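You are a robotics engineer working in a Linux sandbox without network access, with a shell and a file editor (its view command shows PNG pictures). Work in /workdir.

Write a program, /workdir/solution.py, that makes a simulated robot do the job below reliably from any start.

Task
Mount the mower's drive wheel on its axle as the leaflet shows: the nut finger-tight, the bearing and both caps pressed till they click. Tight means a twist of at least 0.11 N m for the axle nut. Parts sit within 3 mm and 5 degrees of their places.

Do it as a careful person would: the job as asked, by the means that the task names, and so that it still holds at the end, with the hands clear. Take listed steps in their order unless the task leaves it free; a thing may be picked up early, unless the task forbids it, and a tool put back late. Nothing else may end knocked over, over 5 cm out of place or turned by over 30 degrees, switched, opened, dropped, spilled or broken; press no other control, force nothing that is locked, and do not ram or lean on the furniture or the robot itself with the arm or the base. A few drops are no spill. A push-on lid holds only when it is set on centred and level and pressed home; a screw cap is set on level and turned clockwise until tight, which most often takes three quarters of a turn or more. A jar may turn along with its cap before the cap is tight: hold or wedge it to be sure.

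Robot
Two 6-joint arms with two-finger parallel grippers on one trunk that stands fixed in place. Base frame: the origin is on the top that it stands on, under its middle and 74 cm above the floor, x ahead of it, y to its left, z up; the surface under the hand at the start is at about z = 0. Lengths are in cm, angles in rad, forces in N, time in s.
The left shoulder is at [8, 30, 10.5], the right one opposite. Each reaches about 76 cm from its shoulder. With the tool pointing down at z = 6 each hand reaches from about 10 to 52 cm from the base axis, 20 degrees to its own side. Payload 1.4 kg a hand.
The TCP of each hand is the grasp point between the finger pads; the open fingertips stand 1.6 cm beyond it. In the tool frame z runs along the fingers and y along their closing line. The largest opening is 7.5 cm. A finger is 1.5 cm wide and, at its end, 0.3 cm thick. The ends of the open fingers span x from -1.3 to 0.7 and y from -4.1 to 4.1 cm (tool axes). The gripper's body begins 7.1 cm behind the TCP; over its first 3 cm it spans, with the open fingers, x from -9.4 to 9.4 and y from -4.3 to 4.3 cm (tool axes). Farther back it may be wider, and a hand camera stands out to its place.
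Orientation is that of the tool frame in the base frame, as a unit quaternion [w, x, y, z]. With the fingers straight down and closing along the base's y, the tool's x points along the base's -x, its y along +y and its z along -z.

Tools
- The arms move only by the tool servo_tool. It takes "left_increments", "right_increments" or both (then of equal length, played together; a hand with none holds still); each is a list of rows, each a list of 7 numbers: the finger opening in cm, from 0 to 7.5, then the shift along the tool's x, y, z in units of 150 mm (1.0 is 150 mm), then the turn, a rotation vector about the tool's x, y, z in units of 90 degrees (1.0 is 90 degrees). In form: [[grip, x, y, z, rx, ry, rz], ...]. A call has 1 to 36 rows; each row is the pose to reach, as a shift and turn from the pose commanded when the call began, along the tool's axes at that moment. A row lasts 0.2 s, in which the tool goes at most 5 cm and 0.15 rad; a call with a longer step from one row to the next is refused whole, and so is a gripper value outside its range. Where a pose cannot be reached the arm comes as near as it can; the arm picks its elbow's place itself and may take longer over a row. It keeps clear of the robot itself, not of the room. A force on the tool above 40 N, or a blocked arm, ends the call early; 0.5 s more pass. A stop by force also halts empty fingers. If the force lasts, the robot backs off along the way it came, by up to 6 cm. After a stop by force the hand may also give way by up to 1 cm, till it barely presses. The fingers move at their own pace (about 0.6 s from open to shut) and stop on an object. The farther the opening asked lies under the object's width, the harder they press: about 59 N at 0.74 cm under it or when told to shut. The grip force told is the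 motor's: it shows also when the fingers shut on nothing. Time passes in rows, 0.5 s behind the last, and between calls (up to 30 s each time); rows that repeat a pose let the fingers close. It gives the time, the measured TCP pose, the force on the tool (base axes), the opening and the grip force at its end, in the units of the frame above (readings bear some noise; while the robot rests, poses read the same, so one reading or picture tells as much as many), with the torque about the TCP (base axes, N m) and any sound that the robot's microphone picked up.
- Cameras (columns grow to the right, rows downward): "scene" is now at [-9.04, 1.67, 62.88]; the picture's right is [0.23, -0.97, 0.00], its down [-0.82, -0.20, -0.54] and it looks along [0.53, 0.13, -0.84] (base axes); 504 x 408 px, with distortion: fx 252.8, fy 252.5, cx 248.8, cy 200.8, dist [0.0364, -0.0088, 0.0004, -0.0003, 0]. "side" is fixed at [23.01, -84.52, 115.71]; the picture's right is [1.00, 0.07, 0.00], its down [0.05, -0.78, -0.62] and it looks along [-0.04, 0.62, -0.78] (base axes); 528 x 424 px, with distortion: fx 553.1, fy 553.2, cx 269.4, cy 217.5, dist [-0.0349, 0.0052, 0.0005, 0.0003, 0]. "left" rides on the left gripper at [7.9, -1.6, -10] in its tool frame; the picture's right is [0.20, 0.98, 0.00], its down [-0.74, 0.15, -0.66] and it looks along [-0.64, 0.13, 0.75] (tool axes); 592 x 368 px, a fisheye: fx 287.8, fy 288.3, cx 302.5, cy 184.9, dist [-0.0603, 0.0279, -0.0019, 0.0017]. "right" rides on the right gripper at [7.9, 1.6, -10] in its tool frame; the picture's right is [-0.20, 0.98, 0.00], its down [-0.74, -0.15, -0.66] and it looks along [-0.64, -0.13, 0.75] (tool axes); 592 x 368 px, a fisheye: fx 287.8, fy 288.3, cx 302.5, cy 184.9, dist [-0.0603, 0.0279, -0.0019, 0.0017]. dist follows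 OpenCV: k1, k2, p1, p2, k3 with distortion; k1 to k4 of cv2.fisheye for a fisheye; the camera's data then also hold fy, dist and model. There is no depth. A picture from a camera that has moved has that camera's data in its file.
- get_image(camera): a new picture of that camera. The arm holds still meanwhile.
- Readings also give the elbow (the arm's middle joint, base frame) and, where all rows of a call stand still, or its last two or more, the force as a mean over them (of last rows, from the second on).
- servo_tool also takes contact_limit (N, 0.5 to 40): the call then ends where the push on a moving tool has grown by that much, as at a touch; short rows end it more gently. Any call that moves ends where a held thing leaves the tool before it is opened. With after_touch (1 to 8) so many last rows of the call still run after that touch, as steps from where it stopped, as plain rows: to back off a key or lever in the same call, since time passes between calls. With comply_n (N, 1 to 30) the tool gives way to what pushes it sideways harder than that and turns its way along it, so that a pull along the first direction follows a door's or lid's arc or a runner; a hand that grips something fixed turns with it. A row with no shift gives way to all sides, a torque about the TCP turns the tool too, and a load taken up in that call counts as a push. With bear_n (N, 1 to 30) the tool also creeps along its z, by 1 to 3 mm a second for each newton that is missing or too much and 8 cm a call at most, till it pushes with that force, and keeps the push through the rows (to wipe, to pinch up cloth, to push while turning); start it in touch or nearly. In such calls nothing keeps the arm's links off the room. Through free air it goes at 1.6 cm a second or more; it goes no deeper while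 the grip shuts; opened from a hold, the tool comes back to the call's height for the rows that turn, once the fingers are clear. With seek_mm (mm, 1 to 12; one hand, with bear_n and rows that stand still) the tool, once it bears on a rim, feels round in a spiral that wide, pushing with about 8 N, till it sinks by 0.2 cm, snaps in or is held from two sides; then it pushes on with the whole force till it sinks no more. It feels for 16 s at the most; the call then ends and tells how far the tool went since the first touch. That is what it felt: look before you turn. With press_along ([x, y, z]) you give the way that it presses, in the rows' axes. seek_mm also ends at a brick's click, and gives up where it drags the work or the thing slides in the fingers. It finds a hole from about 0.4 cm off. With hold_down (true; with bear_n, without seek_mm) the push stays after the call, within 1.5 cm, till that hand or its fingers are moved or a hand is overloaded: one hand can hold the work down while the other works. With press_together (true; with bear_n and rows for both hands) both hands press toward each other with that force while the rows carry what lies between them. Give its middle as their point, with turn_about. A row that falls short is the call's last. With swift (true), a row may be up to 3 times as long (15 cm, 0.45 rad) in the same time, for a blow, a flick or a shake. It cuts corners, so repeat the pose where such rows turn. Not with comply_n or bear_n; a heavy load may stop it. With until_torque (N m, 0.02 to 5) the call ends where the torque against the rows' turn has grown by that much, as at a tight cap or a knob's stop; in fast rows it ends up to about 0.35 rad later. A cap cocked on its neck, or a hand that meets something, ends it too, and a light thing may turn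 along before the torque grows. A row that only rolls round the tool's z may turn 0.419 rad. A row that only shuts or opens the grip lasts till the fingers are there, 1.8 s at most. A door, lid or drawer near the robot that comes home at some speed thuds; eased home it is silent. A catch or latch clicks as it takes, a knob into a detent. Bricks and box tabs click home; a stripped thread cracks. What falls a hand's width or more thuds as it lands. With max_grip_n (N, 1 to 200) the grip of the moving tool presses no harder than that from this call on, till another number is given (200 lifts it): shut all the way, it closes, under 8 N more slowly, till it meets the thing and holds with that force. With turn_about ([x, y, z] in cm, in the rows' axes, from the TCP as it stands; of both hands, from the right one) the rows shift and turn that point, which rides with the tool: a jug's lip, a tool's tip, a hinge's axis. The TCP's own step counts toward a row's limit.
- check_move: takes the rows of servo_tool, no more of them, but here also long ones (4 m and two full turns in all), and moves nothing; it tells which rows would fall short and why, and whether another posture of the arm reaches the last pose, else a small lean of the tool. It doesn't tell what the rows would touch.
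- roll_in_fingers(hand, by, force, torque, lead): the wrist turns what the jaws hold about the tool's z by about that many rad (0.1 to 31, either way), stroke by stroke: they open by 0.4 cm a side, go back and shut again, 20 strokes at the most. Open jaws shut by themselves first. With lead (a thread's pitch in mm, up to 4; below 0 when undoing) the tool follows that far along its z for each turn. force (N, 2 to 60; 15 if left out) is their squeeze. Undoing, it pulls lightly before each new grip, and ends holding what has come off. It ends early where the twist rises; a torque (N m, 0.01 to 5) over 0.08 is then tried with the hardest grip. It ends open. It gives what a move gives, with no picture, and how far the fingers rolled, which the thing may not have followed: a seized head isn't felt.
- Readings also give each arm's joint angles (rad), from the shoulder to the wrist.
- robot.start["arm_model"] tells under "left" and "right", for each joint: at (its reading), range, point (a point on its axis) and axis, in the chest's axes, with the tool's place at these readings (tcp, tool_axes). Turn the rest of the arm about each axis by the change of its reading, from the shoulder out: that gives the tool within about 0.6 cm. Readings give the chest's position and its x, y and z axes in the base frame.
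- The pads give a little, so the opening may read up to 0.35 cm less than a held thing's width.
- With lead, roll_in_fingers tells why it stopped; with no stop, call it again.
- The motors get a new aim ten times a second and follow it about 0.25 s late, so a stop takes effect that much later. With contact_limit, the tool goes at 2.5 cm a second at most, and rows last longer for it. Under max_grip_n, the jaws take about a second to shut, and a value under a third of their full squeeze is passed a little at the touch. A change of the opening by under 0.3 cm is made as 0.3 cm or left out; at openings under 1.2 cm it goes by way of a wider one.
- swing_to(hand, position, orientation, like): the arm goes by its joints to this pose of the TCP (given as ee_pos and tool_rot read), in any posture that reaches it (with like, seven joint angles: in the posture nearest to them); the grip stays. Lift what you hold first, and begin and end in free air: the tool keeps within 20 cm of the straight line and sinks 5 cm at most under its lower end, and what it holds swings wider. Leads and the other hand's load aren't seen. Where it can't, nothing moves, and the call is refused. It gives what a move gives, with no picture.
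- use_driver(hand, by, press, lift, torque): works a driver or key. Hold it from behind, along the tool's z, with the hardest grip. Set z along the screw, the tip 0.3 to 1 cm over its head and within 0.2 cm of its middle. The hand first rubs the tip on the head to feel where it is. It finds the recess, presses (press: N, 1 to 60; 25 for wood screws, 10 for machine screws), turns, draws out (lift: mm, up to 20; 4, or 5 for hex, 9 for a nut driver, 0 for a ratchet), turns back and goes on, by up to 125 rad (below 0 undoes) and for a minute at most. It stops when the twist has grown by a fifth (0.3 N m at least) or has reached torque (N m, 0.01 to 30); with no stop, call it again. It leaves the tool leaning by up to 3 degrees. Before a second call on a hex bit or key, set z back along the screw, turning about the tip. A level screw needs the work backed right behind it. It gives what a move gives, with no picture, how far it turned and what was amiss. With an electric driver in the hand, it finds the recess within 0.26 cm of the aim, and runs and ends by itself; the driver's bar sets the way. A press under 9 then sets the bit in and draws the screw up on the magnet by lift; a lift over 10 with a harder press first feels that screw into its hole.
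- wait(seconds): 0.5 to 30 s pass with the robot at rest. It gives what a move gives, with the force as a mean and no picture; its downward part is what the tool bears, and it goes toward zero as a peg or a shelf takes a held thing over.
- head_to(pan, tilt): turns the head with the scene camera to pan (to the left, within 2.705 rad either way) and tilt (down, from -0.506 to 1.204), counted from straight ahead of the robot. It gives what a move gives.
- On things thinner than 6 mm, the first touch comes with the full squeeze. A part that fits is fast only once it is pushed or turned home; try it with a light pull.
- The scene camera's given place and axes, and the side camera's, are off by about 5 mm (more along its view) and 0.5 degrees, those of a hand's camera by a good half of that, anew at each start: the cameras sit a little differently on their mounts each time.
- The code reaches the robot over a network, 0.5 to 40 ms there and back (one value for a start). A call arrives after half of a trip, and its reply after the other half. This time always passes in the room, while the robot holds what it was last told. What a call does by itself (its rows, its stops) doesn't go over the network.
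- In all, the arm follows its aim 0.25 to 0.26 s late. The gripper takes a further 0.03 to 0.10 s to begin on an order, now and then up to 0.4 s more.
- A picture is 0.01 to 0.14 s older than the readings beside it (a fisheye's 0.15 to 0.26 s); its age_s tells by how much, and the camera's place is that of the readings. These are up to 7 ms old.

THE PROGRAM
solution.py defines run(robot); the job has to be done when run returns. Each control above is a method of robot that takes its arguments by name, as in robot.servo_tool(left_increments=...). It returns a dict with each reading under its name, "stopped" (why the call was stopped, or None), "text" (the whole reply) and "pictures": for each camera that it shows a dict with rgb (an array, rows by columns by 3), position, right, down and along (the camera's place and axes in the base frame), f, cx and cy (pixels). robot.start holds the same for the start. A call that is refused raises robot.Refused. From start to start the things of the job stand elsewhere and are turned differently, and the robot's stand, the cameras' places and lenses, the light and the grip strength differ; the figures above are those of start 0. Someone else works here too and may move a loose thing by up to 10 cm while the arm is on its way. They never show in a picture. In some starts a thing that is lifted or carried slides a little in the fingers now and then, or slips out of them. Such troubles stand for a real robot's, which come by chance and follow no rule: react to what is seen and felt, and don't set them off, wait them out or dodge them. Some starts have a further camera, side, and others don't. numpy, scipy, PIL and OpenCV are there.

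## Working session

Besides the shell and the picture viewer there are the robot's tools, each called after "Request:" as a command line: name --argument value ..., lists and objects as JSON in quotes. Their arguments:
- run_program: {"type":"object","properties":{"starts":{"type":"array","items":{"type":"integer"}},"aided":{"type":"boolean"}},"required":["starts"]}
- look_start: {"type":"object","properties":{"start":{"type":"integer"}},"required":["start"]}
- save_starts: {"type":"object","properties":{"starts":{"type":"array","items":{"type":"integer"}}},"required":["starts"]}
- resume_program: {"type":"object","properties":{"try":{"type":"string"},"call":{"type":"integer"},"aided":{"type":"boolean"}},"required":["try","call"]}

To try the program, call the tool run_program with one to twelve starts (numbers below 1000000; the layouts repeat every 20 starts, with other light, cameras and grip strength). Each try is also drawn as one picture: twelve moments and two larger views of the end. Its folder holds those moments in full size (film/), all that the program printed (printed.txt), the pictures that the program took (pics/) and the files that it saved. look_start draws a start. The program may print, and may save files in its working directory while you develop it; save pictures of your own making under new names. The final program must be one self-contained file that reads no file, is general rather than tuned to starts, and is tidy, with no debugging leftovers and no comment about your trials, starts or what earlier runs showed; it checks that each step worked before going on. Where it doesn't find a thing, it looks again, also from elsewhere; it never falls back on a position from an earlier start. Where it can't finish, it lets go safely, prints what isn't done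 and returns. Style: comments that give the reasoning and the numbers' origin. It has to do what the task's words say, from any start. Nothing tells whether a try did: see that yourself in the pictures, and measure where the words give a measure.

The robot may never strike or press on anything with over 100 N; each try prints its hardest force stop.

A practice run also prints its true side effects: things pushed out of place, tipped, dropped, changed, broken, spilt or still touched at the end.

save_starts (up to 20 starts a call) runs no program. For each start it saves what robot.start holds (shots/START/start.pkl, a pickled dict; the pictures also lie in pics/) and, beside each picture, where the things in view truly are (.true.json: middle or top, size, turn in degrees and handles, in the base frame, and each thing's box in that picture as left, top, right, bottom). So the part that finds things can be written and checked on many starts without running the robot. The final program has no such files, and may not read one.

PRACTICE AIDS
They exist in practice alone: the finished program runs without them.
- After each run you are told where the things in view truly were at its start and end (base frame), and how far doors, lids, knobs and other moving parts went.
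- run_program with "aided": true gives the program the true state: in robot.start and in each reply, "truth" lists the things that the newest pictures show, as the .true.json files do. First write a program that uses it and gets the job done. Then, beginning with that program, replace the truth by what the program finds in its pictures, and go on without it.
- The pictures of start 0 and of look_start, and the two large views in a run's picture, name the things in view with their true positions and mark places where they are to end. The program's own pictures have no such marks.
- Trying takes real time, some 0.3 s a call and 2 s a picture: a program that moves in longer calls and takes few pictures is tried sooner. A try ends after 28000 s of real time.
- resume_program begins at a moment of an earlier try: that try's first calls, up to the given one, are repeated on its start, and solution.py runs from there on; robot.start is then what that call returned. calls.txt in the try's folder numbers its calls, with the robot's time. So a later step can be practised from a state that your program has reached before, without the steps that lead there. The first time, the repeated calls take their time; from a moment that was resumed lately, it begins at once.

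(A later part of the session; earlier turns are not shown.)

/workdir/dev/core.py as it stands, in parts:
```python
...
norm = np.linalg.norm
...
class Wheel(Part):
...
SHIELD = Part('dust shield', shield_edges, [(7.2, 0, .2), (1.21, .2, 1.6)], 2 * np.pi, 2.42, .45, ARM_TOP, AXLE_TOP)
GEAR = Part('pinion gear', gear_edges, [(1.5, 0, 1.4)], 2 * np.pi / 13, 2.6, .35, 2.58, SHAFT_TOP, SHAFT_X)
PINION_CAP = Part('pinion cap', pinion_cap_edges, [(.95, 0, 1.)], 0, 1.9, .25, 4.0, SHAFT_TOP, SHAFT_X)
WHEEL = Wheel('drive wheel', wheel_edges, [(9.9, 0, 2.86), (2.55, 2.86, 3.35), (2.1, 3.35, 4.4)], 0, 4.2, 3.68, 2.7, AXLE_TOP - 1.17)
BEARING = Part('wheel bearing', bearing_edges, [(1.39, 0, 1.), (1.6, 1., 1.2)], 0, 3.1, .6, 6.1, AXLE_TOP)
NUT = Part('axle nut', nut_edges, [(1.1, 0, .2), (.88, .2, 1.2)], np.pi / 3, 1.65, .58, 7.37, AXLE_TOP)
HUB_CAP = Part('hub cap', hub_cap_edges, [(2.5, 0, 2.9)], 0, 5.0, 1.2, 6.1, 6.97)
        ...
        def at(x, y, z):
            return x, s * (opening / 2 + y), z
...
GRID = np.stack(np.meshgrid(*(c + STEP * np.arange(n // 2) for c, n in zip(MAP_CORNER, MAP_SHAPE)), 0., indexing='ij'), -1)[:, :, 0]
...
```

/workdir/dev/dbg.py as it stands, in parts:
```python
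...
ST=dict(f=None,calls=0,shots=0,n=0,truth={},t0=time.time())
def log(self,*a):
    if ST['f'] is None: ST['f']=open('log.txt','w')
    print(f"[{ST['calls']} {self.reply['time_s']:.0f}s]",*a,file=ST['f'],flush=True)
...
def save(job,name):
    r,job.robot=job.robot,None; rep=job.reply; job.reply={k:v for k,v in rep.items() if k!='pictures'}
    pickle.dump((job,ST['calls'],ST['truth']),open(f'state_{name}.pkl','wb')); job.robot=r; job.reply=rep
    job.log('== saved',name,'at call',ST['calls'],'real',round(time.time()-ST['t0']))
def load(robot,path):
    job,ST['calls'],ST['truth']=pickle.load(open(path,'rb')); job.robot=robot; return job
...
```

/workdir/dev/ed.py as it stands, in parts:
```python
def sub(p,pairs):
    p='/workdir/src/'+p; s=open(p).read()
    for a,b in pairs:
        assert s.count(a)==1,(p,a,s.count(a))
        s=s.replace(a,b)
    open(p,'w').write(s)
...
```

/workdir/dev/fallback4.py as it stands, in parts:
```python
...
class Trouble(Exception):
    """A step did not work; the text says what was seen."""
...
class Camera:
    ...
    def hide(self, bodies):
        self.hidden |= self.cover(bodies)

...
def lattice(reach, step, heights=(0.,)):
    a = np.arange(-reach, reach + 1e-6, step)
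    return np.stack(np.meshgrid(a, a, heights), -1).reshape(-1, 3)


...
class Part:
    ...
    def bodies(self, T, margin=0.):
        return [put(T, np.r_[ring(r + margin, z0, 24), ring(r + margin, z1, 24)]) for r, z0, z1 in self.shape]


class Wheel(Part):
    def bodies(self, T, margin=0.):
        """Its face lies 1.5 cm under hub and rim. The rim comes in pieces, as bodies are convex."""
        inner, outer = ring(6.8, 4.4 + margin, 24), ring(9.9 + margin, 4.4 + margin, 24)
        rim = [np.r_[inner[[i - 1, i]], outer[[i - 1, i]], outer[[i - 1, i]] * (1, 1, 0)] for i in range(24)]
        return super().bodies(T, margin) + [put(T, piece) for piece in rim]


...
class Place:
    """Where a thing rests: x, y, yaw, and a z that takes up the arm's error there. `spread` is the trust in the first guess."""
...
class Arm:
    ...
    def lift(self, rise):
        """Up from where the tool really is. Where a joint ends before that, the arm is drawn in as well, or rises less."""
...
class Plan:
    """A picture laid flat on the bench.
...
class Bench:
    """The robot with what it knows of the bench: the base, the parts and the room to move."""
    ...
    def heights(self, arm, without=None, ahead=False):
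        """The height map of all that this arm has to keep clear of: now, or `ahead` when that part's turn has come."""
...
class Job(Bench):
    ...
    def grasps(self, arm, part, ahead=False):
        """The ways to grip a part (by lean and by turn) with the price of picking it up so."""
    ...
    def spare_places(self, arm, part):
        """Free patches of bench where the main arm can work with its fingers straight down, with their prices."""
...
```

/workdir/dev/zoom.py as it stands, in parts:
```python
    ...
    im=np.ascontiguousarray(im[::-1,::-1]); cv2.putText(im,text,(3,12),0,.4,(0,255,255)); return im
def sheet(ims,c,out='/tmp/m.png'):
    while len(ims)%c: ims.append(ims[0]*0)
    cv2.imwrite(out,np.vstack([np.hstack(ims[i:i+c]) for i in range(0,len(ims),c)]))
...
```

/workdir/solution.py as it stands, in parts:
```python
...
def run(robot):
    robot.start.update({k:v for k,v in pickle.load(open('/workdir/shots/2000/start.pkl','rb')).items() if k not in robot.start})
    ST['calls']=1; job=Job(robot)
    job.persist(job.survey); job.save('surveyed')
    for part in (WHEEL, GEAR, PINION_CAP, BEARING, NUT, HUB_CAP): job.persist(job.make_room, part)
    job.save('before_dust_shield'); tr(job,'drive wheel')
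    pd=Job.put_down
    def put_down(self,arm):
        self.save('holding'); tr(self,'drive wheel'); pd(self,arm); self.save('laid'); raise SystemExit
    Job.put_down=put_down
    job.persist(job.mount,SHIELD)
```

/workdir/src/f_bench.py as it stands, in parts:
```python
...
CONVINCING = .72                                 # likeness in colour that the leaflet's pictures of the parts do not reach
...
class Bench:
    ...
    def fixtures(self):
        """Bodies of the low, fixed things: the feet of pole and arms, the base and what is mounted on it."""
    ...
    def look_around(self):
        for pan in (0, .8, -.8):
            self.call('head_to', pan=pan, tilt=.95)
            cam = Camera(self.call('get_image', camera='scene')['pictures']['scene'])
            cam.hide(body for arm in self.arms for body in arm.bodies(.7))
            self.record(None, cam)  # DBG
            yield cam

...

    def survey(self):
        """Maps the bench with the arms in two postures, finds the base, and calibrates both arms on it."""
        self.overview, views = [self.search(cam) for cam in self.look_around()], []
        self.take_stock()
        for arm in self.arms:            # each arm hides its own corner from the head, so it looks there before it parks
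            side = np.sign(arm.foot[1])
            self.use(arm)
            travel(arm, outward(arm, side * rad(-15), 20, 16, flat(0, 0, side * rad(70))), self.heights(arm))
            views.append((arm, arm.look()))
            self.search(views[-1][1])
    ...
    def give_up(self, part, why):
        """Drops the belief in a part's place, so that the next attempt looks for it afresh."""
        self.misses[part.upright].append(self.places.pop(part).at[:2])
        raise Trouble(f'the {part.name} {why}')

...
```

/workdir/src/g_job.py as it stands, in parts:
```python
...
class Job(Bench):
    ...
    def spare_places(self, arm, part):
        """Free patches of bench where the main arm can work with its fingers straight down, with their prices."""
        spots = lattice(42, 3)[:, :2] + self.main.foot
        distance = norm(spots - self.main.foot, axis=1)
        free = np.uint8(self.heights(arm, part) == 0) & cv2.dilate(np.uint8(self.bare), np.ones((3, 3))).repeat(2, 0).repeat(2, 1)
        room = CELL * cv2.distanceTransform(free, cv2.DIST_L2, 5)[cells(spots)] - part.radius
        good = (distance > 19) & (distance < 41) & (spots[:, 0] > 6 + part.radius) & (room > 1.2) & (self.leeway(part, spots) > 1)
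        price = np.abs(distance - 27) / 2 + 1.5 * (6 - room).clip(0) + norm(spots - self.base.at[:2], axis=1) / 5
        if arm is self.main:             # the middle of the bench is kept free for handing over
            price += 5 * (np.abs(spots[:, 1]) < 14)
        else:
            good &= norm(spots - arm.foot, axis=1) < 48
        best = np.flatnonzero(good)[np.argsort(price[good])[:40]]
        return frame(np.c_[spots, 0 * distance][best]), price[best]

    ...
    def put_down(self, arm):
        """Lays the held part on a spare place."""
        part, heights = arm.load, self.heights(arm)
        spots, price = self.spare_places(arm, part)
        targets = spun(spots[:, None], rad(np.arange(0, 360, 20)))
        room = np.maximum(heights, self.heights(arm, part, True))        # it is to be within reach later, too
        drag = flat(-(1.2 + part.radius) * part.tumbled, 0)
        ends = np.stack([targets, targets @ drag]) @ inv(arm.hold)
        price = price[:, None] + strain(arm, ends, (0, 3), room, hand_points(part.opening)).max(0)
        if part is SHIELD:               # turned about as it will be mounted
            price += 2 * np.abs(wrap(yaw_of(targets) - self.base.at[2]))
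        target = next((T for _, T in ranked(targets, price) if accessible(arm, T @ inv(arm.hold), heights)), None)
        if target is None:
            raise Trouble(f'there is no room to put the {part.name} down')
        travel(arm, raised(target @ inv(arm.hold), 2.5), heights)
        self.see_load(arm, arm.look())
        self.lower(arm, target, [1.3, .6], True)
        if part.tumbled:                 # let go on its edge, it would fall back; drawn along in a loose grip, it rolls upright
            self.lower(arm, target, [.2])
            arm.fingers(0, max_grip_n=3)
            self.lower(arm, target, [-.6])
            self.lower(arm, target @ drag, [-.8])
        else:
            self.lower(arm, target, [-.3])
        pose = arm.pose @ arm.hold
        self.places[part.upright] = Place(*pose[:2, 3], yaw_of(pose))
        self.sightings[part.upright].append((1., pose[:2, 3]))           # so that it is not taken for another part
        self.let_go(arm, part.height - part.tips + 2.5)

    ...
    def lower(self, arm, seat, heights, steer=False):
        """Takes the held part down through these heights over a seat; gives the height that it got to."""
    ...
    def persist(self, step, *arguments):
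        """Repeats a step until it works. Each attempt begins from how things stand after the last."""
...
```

```bash
cd /workdir && grep -v -e calibrate -e trails -e "call servo" runs/057_start2000/log.txt | awk '/saved surveyed/,0' | cut -c1-170; python3 - <<'E'
import pickle,glob,sys
sys.path.insert(0,'/workdir/dev')
from dbg import *
for f in sorted(glob.glob('/workdir/runs/057_start2000/cams/*.pkl')):
    d=pickle.load(open(f,'rb')); t=d['truth'].get('drive wheel'); print(f[-7:-4],d['side'],t and t['centre'][:2],end=' | ')
E
```

```text
[75 92s] == saved surveyed at call 75 real 106
[76 92s] choose pinion gear 26 left False lean 0
[77 92s]   travel left 0 [[37.4, 17.7, 6.0]]
[79 107s]   fit 26 pic 21 pinion gear: share 0.91 seen 1.00 [36.95 17.55 -0.09  0.06 -0.   13.2 ]
[80 107s] choose pinion gear 50 left False lean 0
[81 107s]   travel left 0 [[36.9, 17.5, 4.6]]
[84 113s]   settled 1 [-0.06  0.02  0.03 -0.01  0.12  0.  ] lag [ 3.7  4.2 11.7 -7.7 -1.3 -4.3]
[85 113s]   fit 27 pic 22 pinion gear: share 0.94 seen 1.00 [36.91 17.38 -0.13  0.05 -0.01 12.79]
[86 114s]   settled 0 [ 0.   -0.06  0.09  0.1   0.11  0.24] lag [ 3.7  4.2 11.7 -7.7 -1.3 -4.3]
[88 116s]   load moved [-0.04  0.06  0.05 -0.08  0.2   0.19] opening 2.42
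[88 116s]   fit 28 pic 23 held pinion gear: share 0.73 seen 0.59 [36.84 17.44  0.01 -0.19  0.14 13.11]
[90 118s]   load moved [ 0.    0.01 -0.    0.23  0.29 -0.03] opening 2.42
[90 118s]   fit 29 pic 24 held pinion gear: share 0.88 seen 0.62 [36.66 17.56  2.3   0.55  1.4  13.16]
[92 118s]   travel left 0 [[31.0, 19.9, 15.5], [8.3, 50.9, 8.0], [9.0, 57.0, 4.4]]
[95 126s]   load moved [-0.01  0.01 -0.05 -0.1  -0.39  1.59] opening 2.42
[95 126s]   fit 30 pic 25 held pinion gear: share 0.66 seen 0.62 [  8.87  56.57   2.53   0.18  -0.16 101.56]
[96 128s]   lower 1.30 at [ 0.18  0.03  1.74 -0.07 -0.44  0.35] F [0.5, 0.0, 0.3]
[97 129s]   lower 0.60 at [ 0.08  0.04  0.78 -0.13 -0.34  0.19] F [-0.4, 0.1, 1.5]
[98 131s]   lower -0.30 at [ 0.1   0.03  0.04 -0.06 -0.43  0.11] F [0.3, 0.9, 4.5]
[100 135s] == saved before_dust_shield at call 100 real 152
[100 135s] TRUTH drive wheel [29.0, 44.9, 2.2] -28.0 0 [0.0, 4.4]
[101 135s] choose dust shield 54 left False lean 40
[102 135s]   travel left 0 [[8.3, 50.9, 8.0], [22.0, 8.3, 15.5], [42.7, -19.8, 6.2]]
[105 146s]    call swing_to {'hand': 'left', 'position': [41.97596785572482, -20.86470217914755, 6.410787100148859], 'like': [0.939, 1.173, 0.0, 0.333, 0.941, 1.506, -0.0
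[106 146s]   fit 31 pic 26 dust shield: share 0.78 seen 0.88 [ 44.22 -20.31  -0.1   -0.03  -0.12   5.29]
[106 146s]   fit 32 pic 26 turned: share 0.78 seen 0.88 [ 44.22 -20.31  -0.1   -0.03  -0.14   5.31]
[107 146s] choose dust shield 172 left False lean 48
[108 146s]   travel left 0 [[44.1, -19.2, 4.8]]
[112 154s]   settled 1 [-0.31  0.08 -0.21 -0.23 -0.37  0.16] lag [ -3.  -17.3   7.7 -10.3  -6.1  -6.4]
[113 154s]   fit 33 pic 27 dust shield: share 0.61 seen 1.00 [ 44.39 -20.18   0.06  -0.43   0.     8.73]
[115 157s]   settled 1 [ 0.06  0.03 -0.01  0.06  0.2  -0.38] lag [ -3.7 -17.6  16.5 -20.1  -3.1  -1.6]
[117 158s]   load moved [0.02 0.22 0.03 0.26 0.1  4.08] opening 2.3
[117 158s]   fit 34 pic 28 held dust shield: share 0.67 seen 0.91 [ 44.23 -20.17   0.06   0.17   0.21   9.73]
[119 160s]   load moved [-0.01 -0.   -0.01 -0.02 -0.01  0.8 ] opening 2.3
[119 160s]   fit 35 pic 29 held dust shield: share 0.66 seen 0.91 [ 43.92 -20.     1.85   1.03   0.85  10.45]
[119 160s] == saved holding at call 119 real 177
[119 160s] TRUTH drive wheel [23.9, 49.7, 2.2] -28.0 0 [0.0, 4.4]
[121 160s]   travel left 0 [[26.8, 3.1, 15.5], [15.8, 55.2, 15.5], [20.1, 66.2, 4.5]]
[125 173s]    call swing_to {'hand': 'left', 'position': [20.204585134006187, 64.75574355589359, 4.339824003254819], 'like': [-1.438, 0.478, 0.0, 1.592, 1.253, 0.745, -1.
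[126 173s]   load moved [-0.01 -0.01  0.01 -0.21  0.4   3.15] opening 2.3
[126 173s]   fit 36 pic 30 held dust shield: share 0.67 seen 0.90 [20.66 64.83  4.08 -2.73  1.25 84.48]
[127 175s]   lower 1.30 at [-1.12 -0.04  3.89 -1.86  2.89  2.71] F [-3.1, -4.3, 9.9]
[128 177s]   lower -0.30 at [-1.1  -0.02  3.63 -2.64  3.2   3.18] F [-4.6, 3.9, 17.0]
[130 181s] == saved laid at call 130 real 207
001 scene [29.0, 44.9] | 002 scene [29.0, 44.9] | 003 scene [29.0, 44.9] | 004 left [29.0, 44.9] | 005 right [29.0, 44.9] | 006 scene [29.0, 44.9] | 007 scene [29.0, 44.9] | 008 scene [29.0, 44.9] | 009 right [29.0, 44.9] | 010 right [29.0, 44.9] | 011 right [29.0, 44.9] | 012 right [29.0, 44.9] | 013 right [29.0, 44.9] | 014 right [29.0, 44.9] | 015 left [29.0, 44.9] | 016 left [29.0, 44.9] | 017 left [29.0, 44.9] | 018 left [29.0, 44.9] | 019 left [29.0, 44.9] | 020 left [29.0, 44.9] | 021 left [29.0, 44.9] | 022 left [29.0, 44.9] | 023 left [29.0, 44.9] | 024 left [29.0, 44.9] | 025 left [29.0, 44.9] | 026 left [23.9, 49.7] | 027 left [23.9, 49.7] | 028 left [23.9, 49.7] | 029 left [23.9, 49.7] | 030 left [23.9, 49.7] | 
```

```bash
cd /workdir && grep -e "base:" -e board runs/057_start2000/log.txt | cut -c1-150; cat > /tmp/t2.py <<'E'
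import sys; sys.path.insert(0,'/workdir/dev')
from dbg import *
Bench.log=lambda *a:None
job=load(None,'/workdir/runs/057_start2000/state_before_dust_shield.pkl')
for a in job.arms:
    g,p=job.grasps(a,SHIELD); s,c=job.spare_places(a,SHIELD)
    print(a.side,len(a.views),'grasp',p.min().round(1),'spots',len(s),s[:3,:2,3].round(0).tolist(),c[:3].round(1))
print({p.name:pl.at.round(1).tolist() for p,pl in job.places.items()})
h=job.heights(job.arms[1],SHIELD); b=job.bare.repeat(2,0).repeat(2,1)
im=np.dstack([np.uint8(h>0)*200,np.uint8(b)*160,np.clip(h*20,0,255).astype(np.uint8)])[::-1,::-1]
cv2.imwrite('/tmp/m.png',cv2.resize(im,None,fx=1.6,fy=1.6,interpolation=0))
E
python3 /tmp/t2.py
```

```text
[23 31s]   fit 1 pic 6 board: share 0.92 seen 1.00 [27.04 16.93  0.    0.   -0.02  0.04]
[28 42s]   fit 2 pic 9 base: share 0.97 seen 0.87 [26.04 17.48  1.84  2.62 -0.93  0.06]
[32 46s]   fit 4 pic 10 base: share 0.97 seen 1.00 [27.23 17.    0.36  0.36 -0.44 -0.29]
[36 49s]   fit 6 pic 11 base: share 0.97 seen 0.88 [27.1  16.96  0.09  0.21 -0.16 -0.24]
[40 52s]   fit 8 pic 12 base: share 0.97 seen 0.72 [27.15 16.82  0.02 -0.04  0.24 -0.44]
[44 56s]   fit 10 pic 13 base: share 0.97 seen 0.72 [26.85 16.92  0.03  0.32 -0.16  0.23]
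[48 59s]   fit 12 pic 14 base: share 0.93 seen 0.81 [27.02 16.95 -0.07  0.07 -0.08  0.01]
[55 72s]   fit 14 pic 15 base: share 0.95 seen 0.91 [26.04 16.58  0.47  1.47  0.22  1.38]
[59 77s]   fit 16 pic 16 base: share 0.95 seen 0.89 [27.08 16.94 -0.1   0.04  0.09  0.35]
[63 80s]   fit 18 pic 17 base: share 0.96 seen 0.88 [26.98 16.97  0.05 -0.01  0.11  0.52]
[67 84s]   fit 20 pic 18 base: share 0.92 seen 0.72 [27.16 16.93 -0.02 -0.09 -0.7   0.04]
[71 88s]   fit 22 pic 19 base: share 0.92 seen 0.77 [27.06 17.04  0.02 -0.   -0.02  0.57]
[75 92s]   fit 24 pic 20 base: share 0.95 seen 0.88 [27.11 16.96 -0.03 -0.26  0.11  0.44]
left 14 grasp 32.3 spots 7 [[18.0, 66.0], [18.0, 63.0], [21.0, 66.0]] [18.5 19.3 19.7]
right 12 grasp 4.4 spots 0 [] []
{'dust shield': [43.2, -20.7, 0.0, 0.0], 'pinion cap': [28.6, -14.3, 0.0, 0.0], 'drive wheel': [29.5, 46.4, 0.0, 0.0], 'wheel bearing': [43.9, 4.4, 0.0, 0.0], 'axle nut': [30.6, -35.1, 0.0, 0.0], 'hub cap': [12.1, -1.8, 0.0, 0.0], 'pinion gear': [9.0, 57.1, 1.7, 0.0]}
```

View /tmp/m.png

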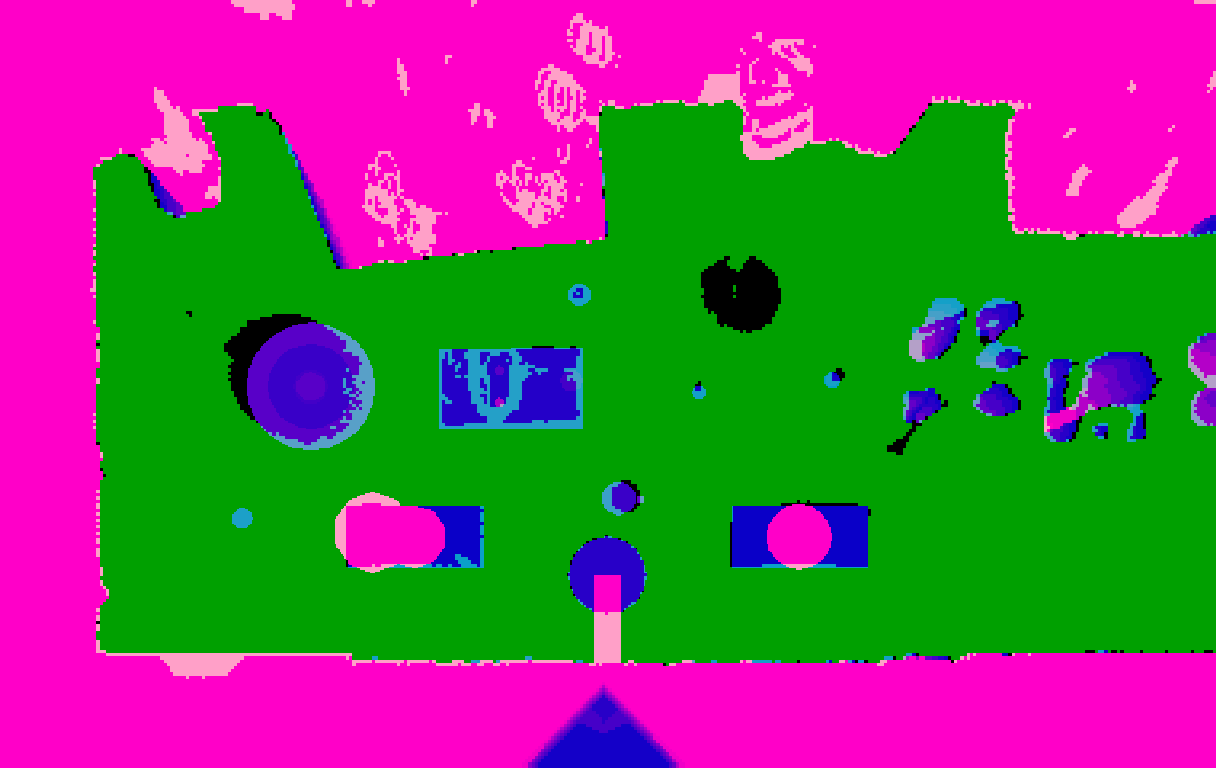

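```bash
cd /workdir && cat > /tmp/e.py <<'E'
import sys; sys.path.insert(0,'/workdir/dev')
from ed import *
sub('g_job.py',[("spots = lattice(42, 3)[:, :2] + self.main.foot","spots = lattice(42, 1)[:, :2] + self.main.foot"),
("""        best = np.flatnonzero(good)[np.argsort(price[good])[:40]]
""","""        order = np.flatnonzero(good)[np.argsort(price[good])]
        best = order[np.sort(np.unique(spots[order] // 3, axis=0, return_index=True)[1])[:40]]        # one in each 3 cm square
"""),
("""        part, heights = arm.load, self.heights(arm)
        spots, price = self.spare_places(arm, part)
""","""        self.check_places(arm)
        part, heights = arm.load, self.heights(arm)
        spots, price = self.spare_places(arm, part)
"""),
("""        self.lower(arm, target, [1.3, .6], True)
        if part.tumbled: ""","""        if self.lower(arm, target, [1.3, .6], True) > 1.6 and not part.tumbled:
            self.bare &= norm(GRID[..., :2] - target[:2, 3], axis=-1) > part.radius + 2
            arm.lift(3)
            raise Trouble(f'something lies where the {part.name} was to be put down')
        if part.tumbled: """)])
sub('f_bench.py',[("""    def survey(self):
""","""    def check_places(self, arm):
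        \"\"\"Follows the two wide parts if someone has moved them; the head places them to about 1.5 cm.\"\"\"
        wide = [part for part in (SHIELD, WHEEL) if part in self.places]
        for cam in self.look_around() if wide else []:
            cam.hide(arm.load.bodies(arm.pose @ arm.hold, 1.))
            plan = Plan(cam, self.fixtures())
            self.bare |= plan.wood
            for part in wide:
                likeness, at = max(plan.spots(part), key=lambda spot: spot[0], default=(0, None))
                self.log('  check', part.name, round(likeness, 2), likeness and np.round(at - self.places[part].at[:2], 1))  # DBG
                if likeness > CONVINCING and 3 < norm(at - self.places[part].at[:2]) < 12:
                    self.places[part] = Place(*at)

    def survey(self):
"""),
("""        self.misses[part.upright].append(self.places.pop(part).at[:2])
        raise""","""        at, misses = self.places.pop(part).at[:2], self.misses[part.upright]
        if any(norm(at - miss) < 3 for miss in misses):                  # twice in vain at one spot: it may lie aslant there
            self.dropped.setdefault(part.upright, np.r_[at, 0])
        misses.append(at)
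        raise""")])
E
python3 /tmp/e.py && python3 build.py && python3 /tmp/t2.py | head -2 && cat > dev/drv_2000.py <<'E'
import sys
sys.path.insert(0,'/workdir/dev')
from dbg import *
ST['limit']=1800
MODE='@'
def run(robot):
    robot.start.update({k:v for k,v in pickle.load(open('/workdir/shots/2000/start.pkl','rb')).items() if k not in robot.start})
    ST['calls']=1; job=Job(robot)
    job.persist(job.survey); job.save('surveyed')
    for part in (WHEEL, GEAR, PINION_CAP, BEARING, NUT, HUB_CAP): job.persist(job.make_room, part)
    job.save('before_dust_shield')
    sp,pd,cp,lo=Job.spare_places,Job.put_down,Job.check_places,Job.lower
    st={'n':0}
    def spare(self,arm,part):          # no hand-over place until the left arm has it, and the far corner only at first
        s,c=sp(self,arm,part)
        k=s[:,1,3]>50 if st['n']==0 and (MODE!='look' or not arm.load) else np.ones(len(s),bool)
        return s[k],c[k]
    def put_down(self,arm):
        if st['n']==0:
            if MODE!='look': Job.check_places=lambda *a:None
            if MODE=='aslant': Job.lower=lambda *a,**k:lo(*a,**k)*0
        try: pd(self,arm)
        finally: st['n']+=1; Job.check_places=cp; Job.lower=lo; self.save(f"laid{st['n']}")
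    Job.spare_places,Job.put_down=spare,put_down
    job.persist(job.mount,SHIELD)
    job.persist(job.withdraw)
E
sed "s/'@'/'aslant'/" dev/drv_2000.py > solution.py
```

```text
left 14 grasp 32.3 spots 18 [[14.0, 10.0], [19.0, 66.0], [19.0, 65.0]] [17.  17.5 18.1]
right 12 grasp 4.4 spots 5 [[14.0, 10.0], [23.0, -5.0], [24.0, -5.0]] [12.  16.7 16.9]
```

Request:
resume_program --try "055_start2000" --call 1

```text
start 2000: the program ran to its end; ended at 253 s after 187 calls; force stops 0; side effects: none; picture: runs/058_start2000/film.png
truly, at the start (base frame, cm): dust shield middle [43.4, -21.3, 0.8], turned -85.0 degrees; pinion gear middle [36.3, 16.4, 0.7], turned 13.0 degrees; drive wheel middle [29.0, 44.9, 2.2], turned -28.0 degrees; pinion cap middle [28.9, -14.9, 0.5], turned 43.0 degrees; wheel bearing middle [42.4, 3.8, 0.6], turned 32.0 degrees; axle nut middle [30.4, -35.9, 0.6], turned 153.0 degrees; hub cap middle [11.6, -3.9, 1.5], turned 25.0 degrees; wheel leaflet middle [57.9, 20.5, 13.3], turned -84.0 degrees; carburetor middle [35.7, -49.5, 2.6], turned -102.0 degrees; hank of rope middle [64.0, -33.0, 4.4], turned -84.0 degrees; insulator block middle [25.7, -49.3, 0.7], turned -82.0 degrees; spacer plate middle [38.5, -60.0, 1.6], turned -90.0 degrees; carburetor gasket middle [32.0, -60.0, 1.5], turned -90.0 degrees; gasket stand middle [32.0, -60.0, 0.7], turned -90.0 degrees; port gasket middle [25.5, -60.0, 1.5], turned -90.0 degrees; paint can middle [61.0, 64.0, 7.9], turned -70.0 degrees
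truly, at the end (base frame, cm): dust shield middle [26.5, 16.0, 3.1], turned -90.0 degrees; pinion gear middle [13.7, 55.2, 0.7], turned 80.0 degrees; drive wheel middle [22.0, 44.7, 2.2], turned -27.0 degrees; pinion cap middle [28.9, -14.9, 0.5], turned 43.0 degrees; wheel bearing middle [42.4, 3.8, 0.6], turned 32.0 degrees; axle nut middle [30.4, -35.9, 0.6], turned 153.0 degrees; hub cap middle [11.6, -3.9, 1.5], turned 25.0 degrees; insulator block middle [25.7, -49.3, 0.7], turned -82.0 degrees; port gasket middle [25.5, -60.0, 1.5], turned -90.0 degrees; carburetor gasket middle [32.0, -60.0, 1.5], turned -90.0 degrees; gasket stand middle [32.0, -60.0, 0.7], turned -90.0 degrees; carburetor middle [35.7, -49.5, 2.6], turned -102.0 degrees; spacer plate middle [38.5, -60.0, 1.6], turned -90.0 degrees
```

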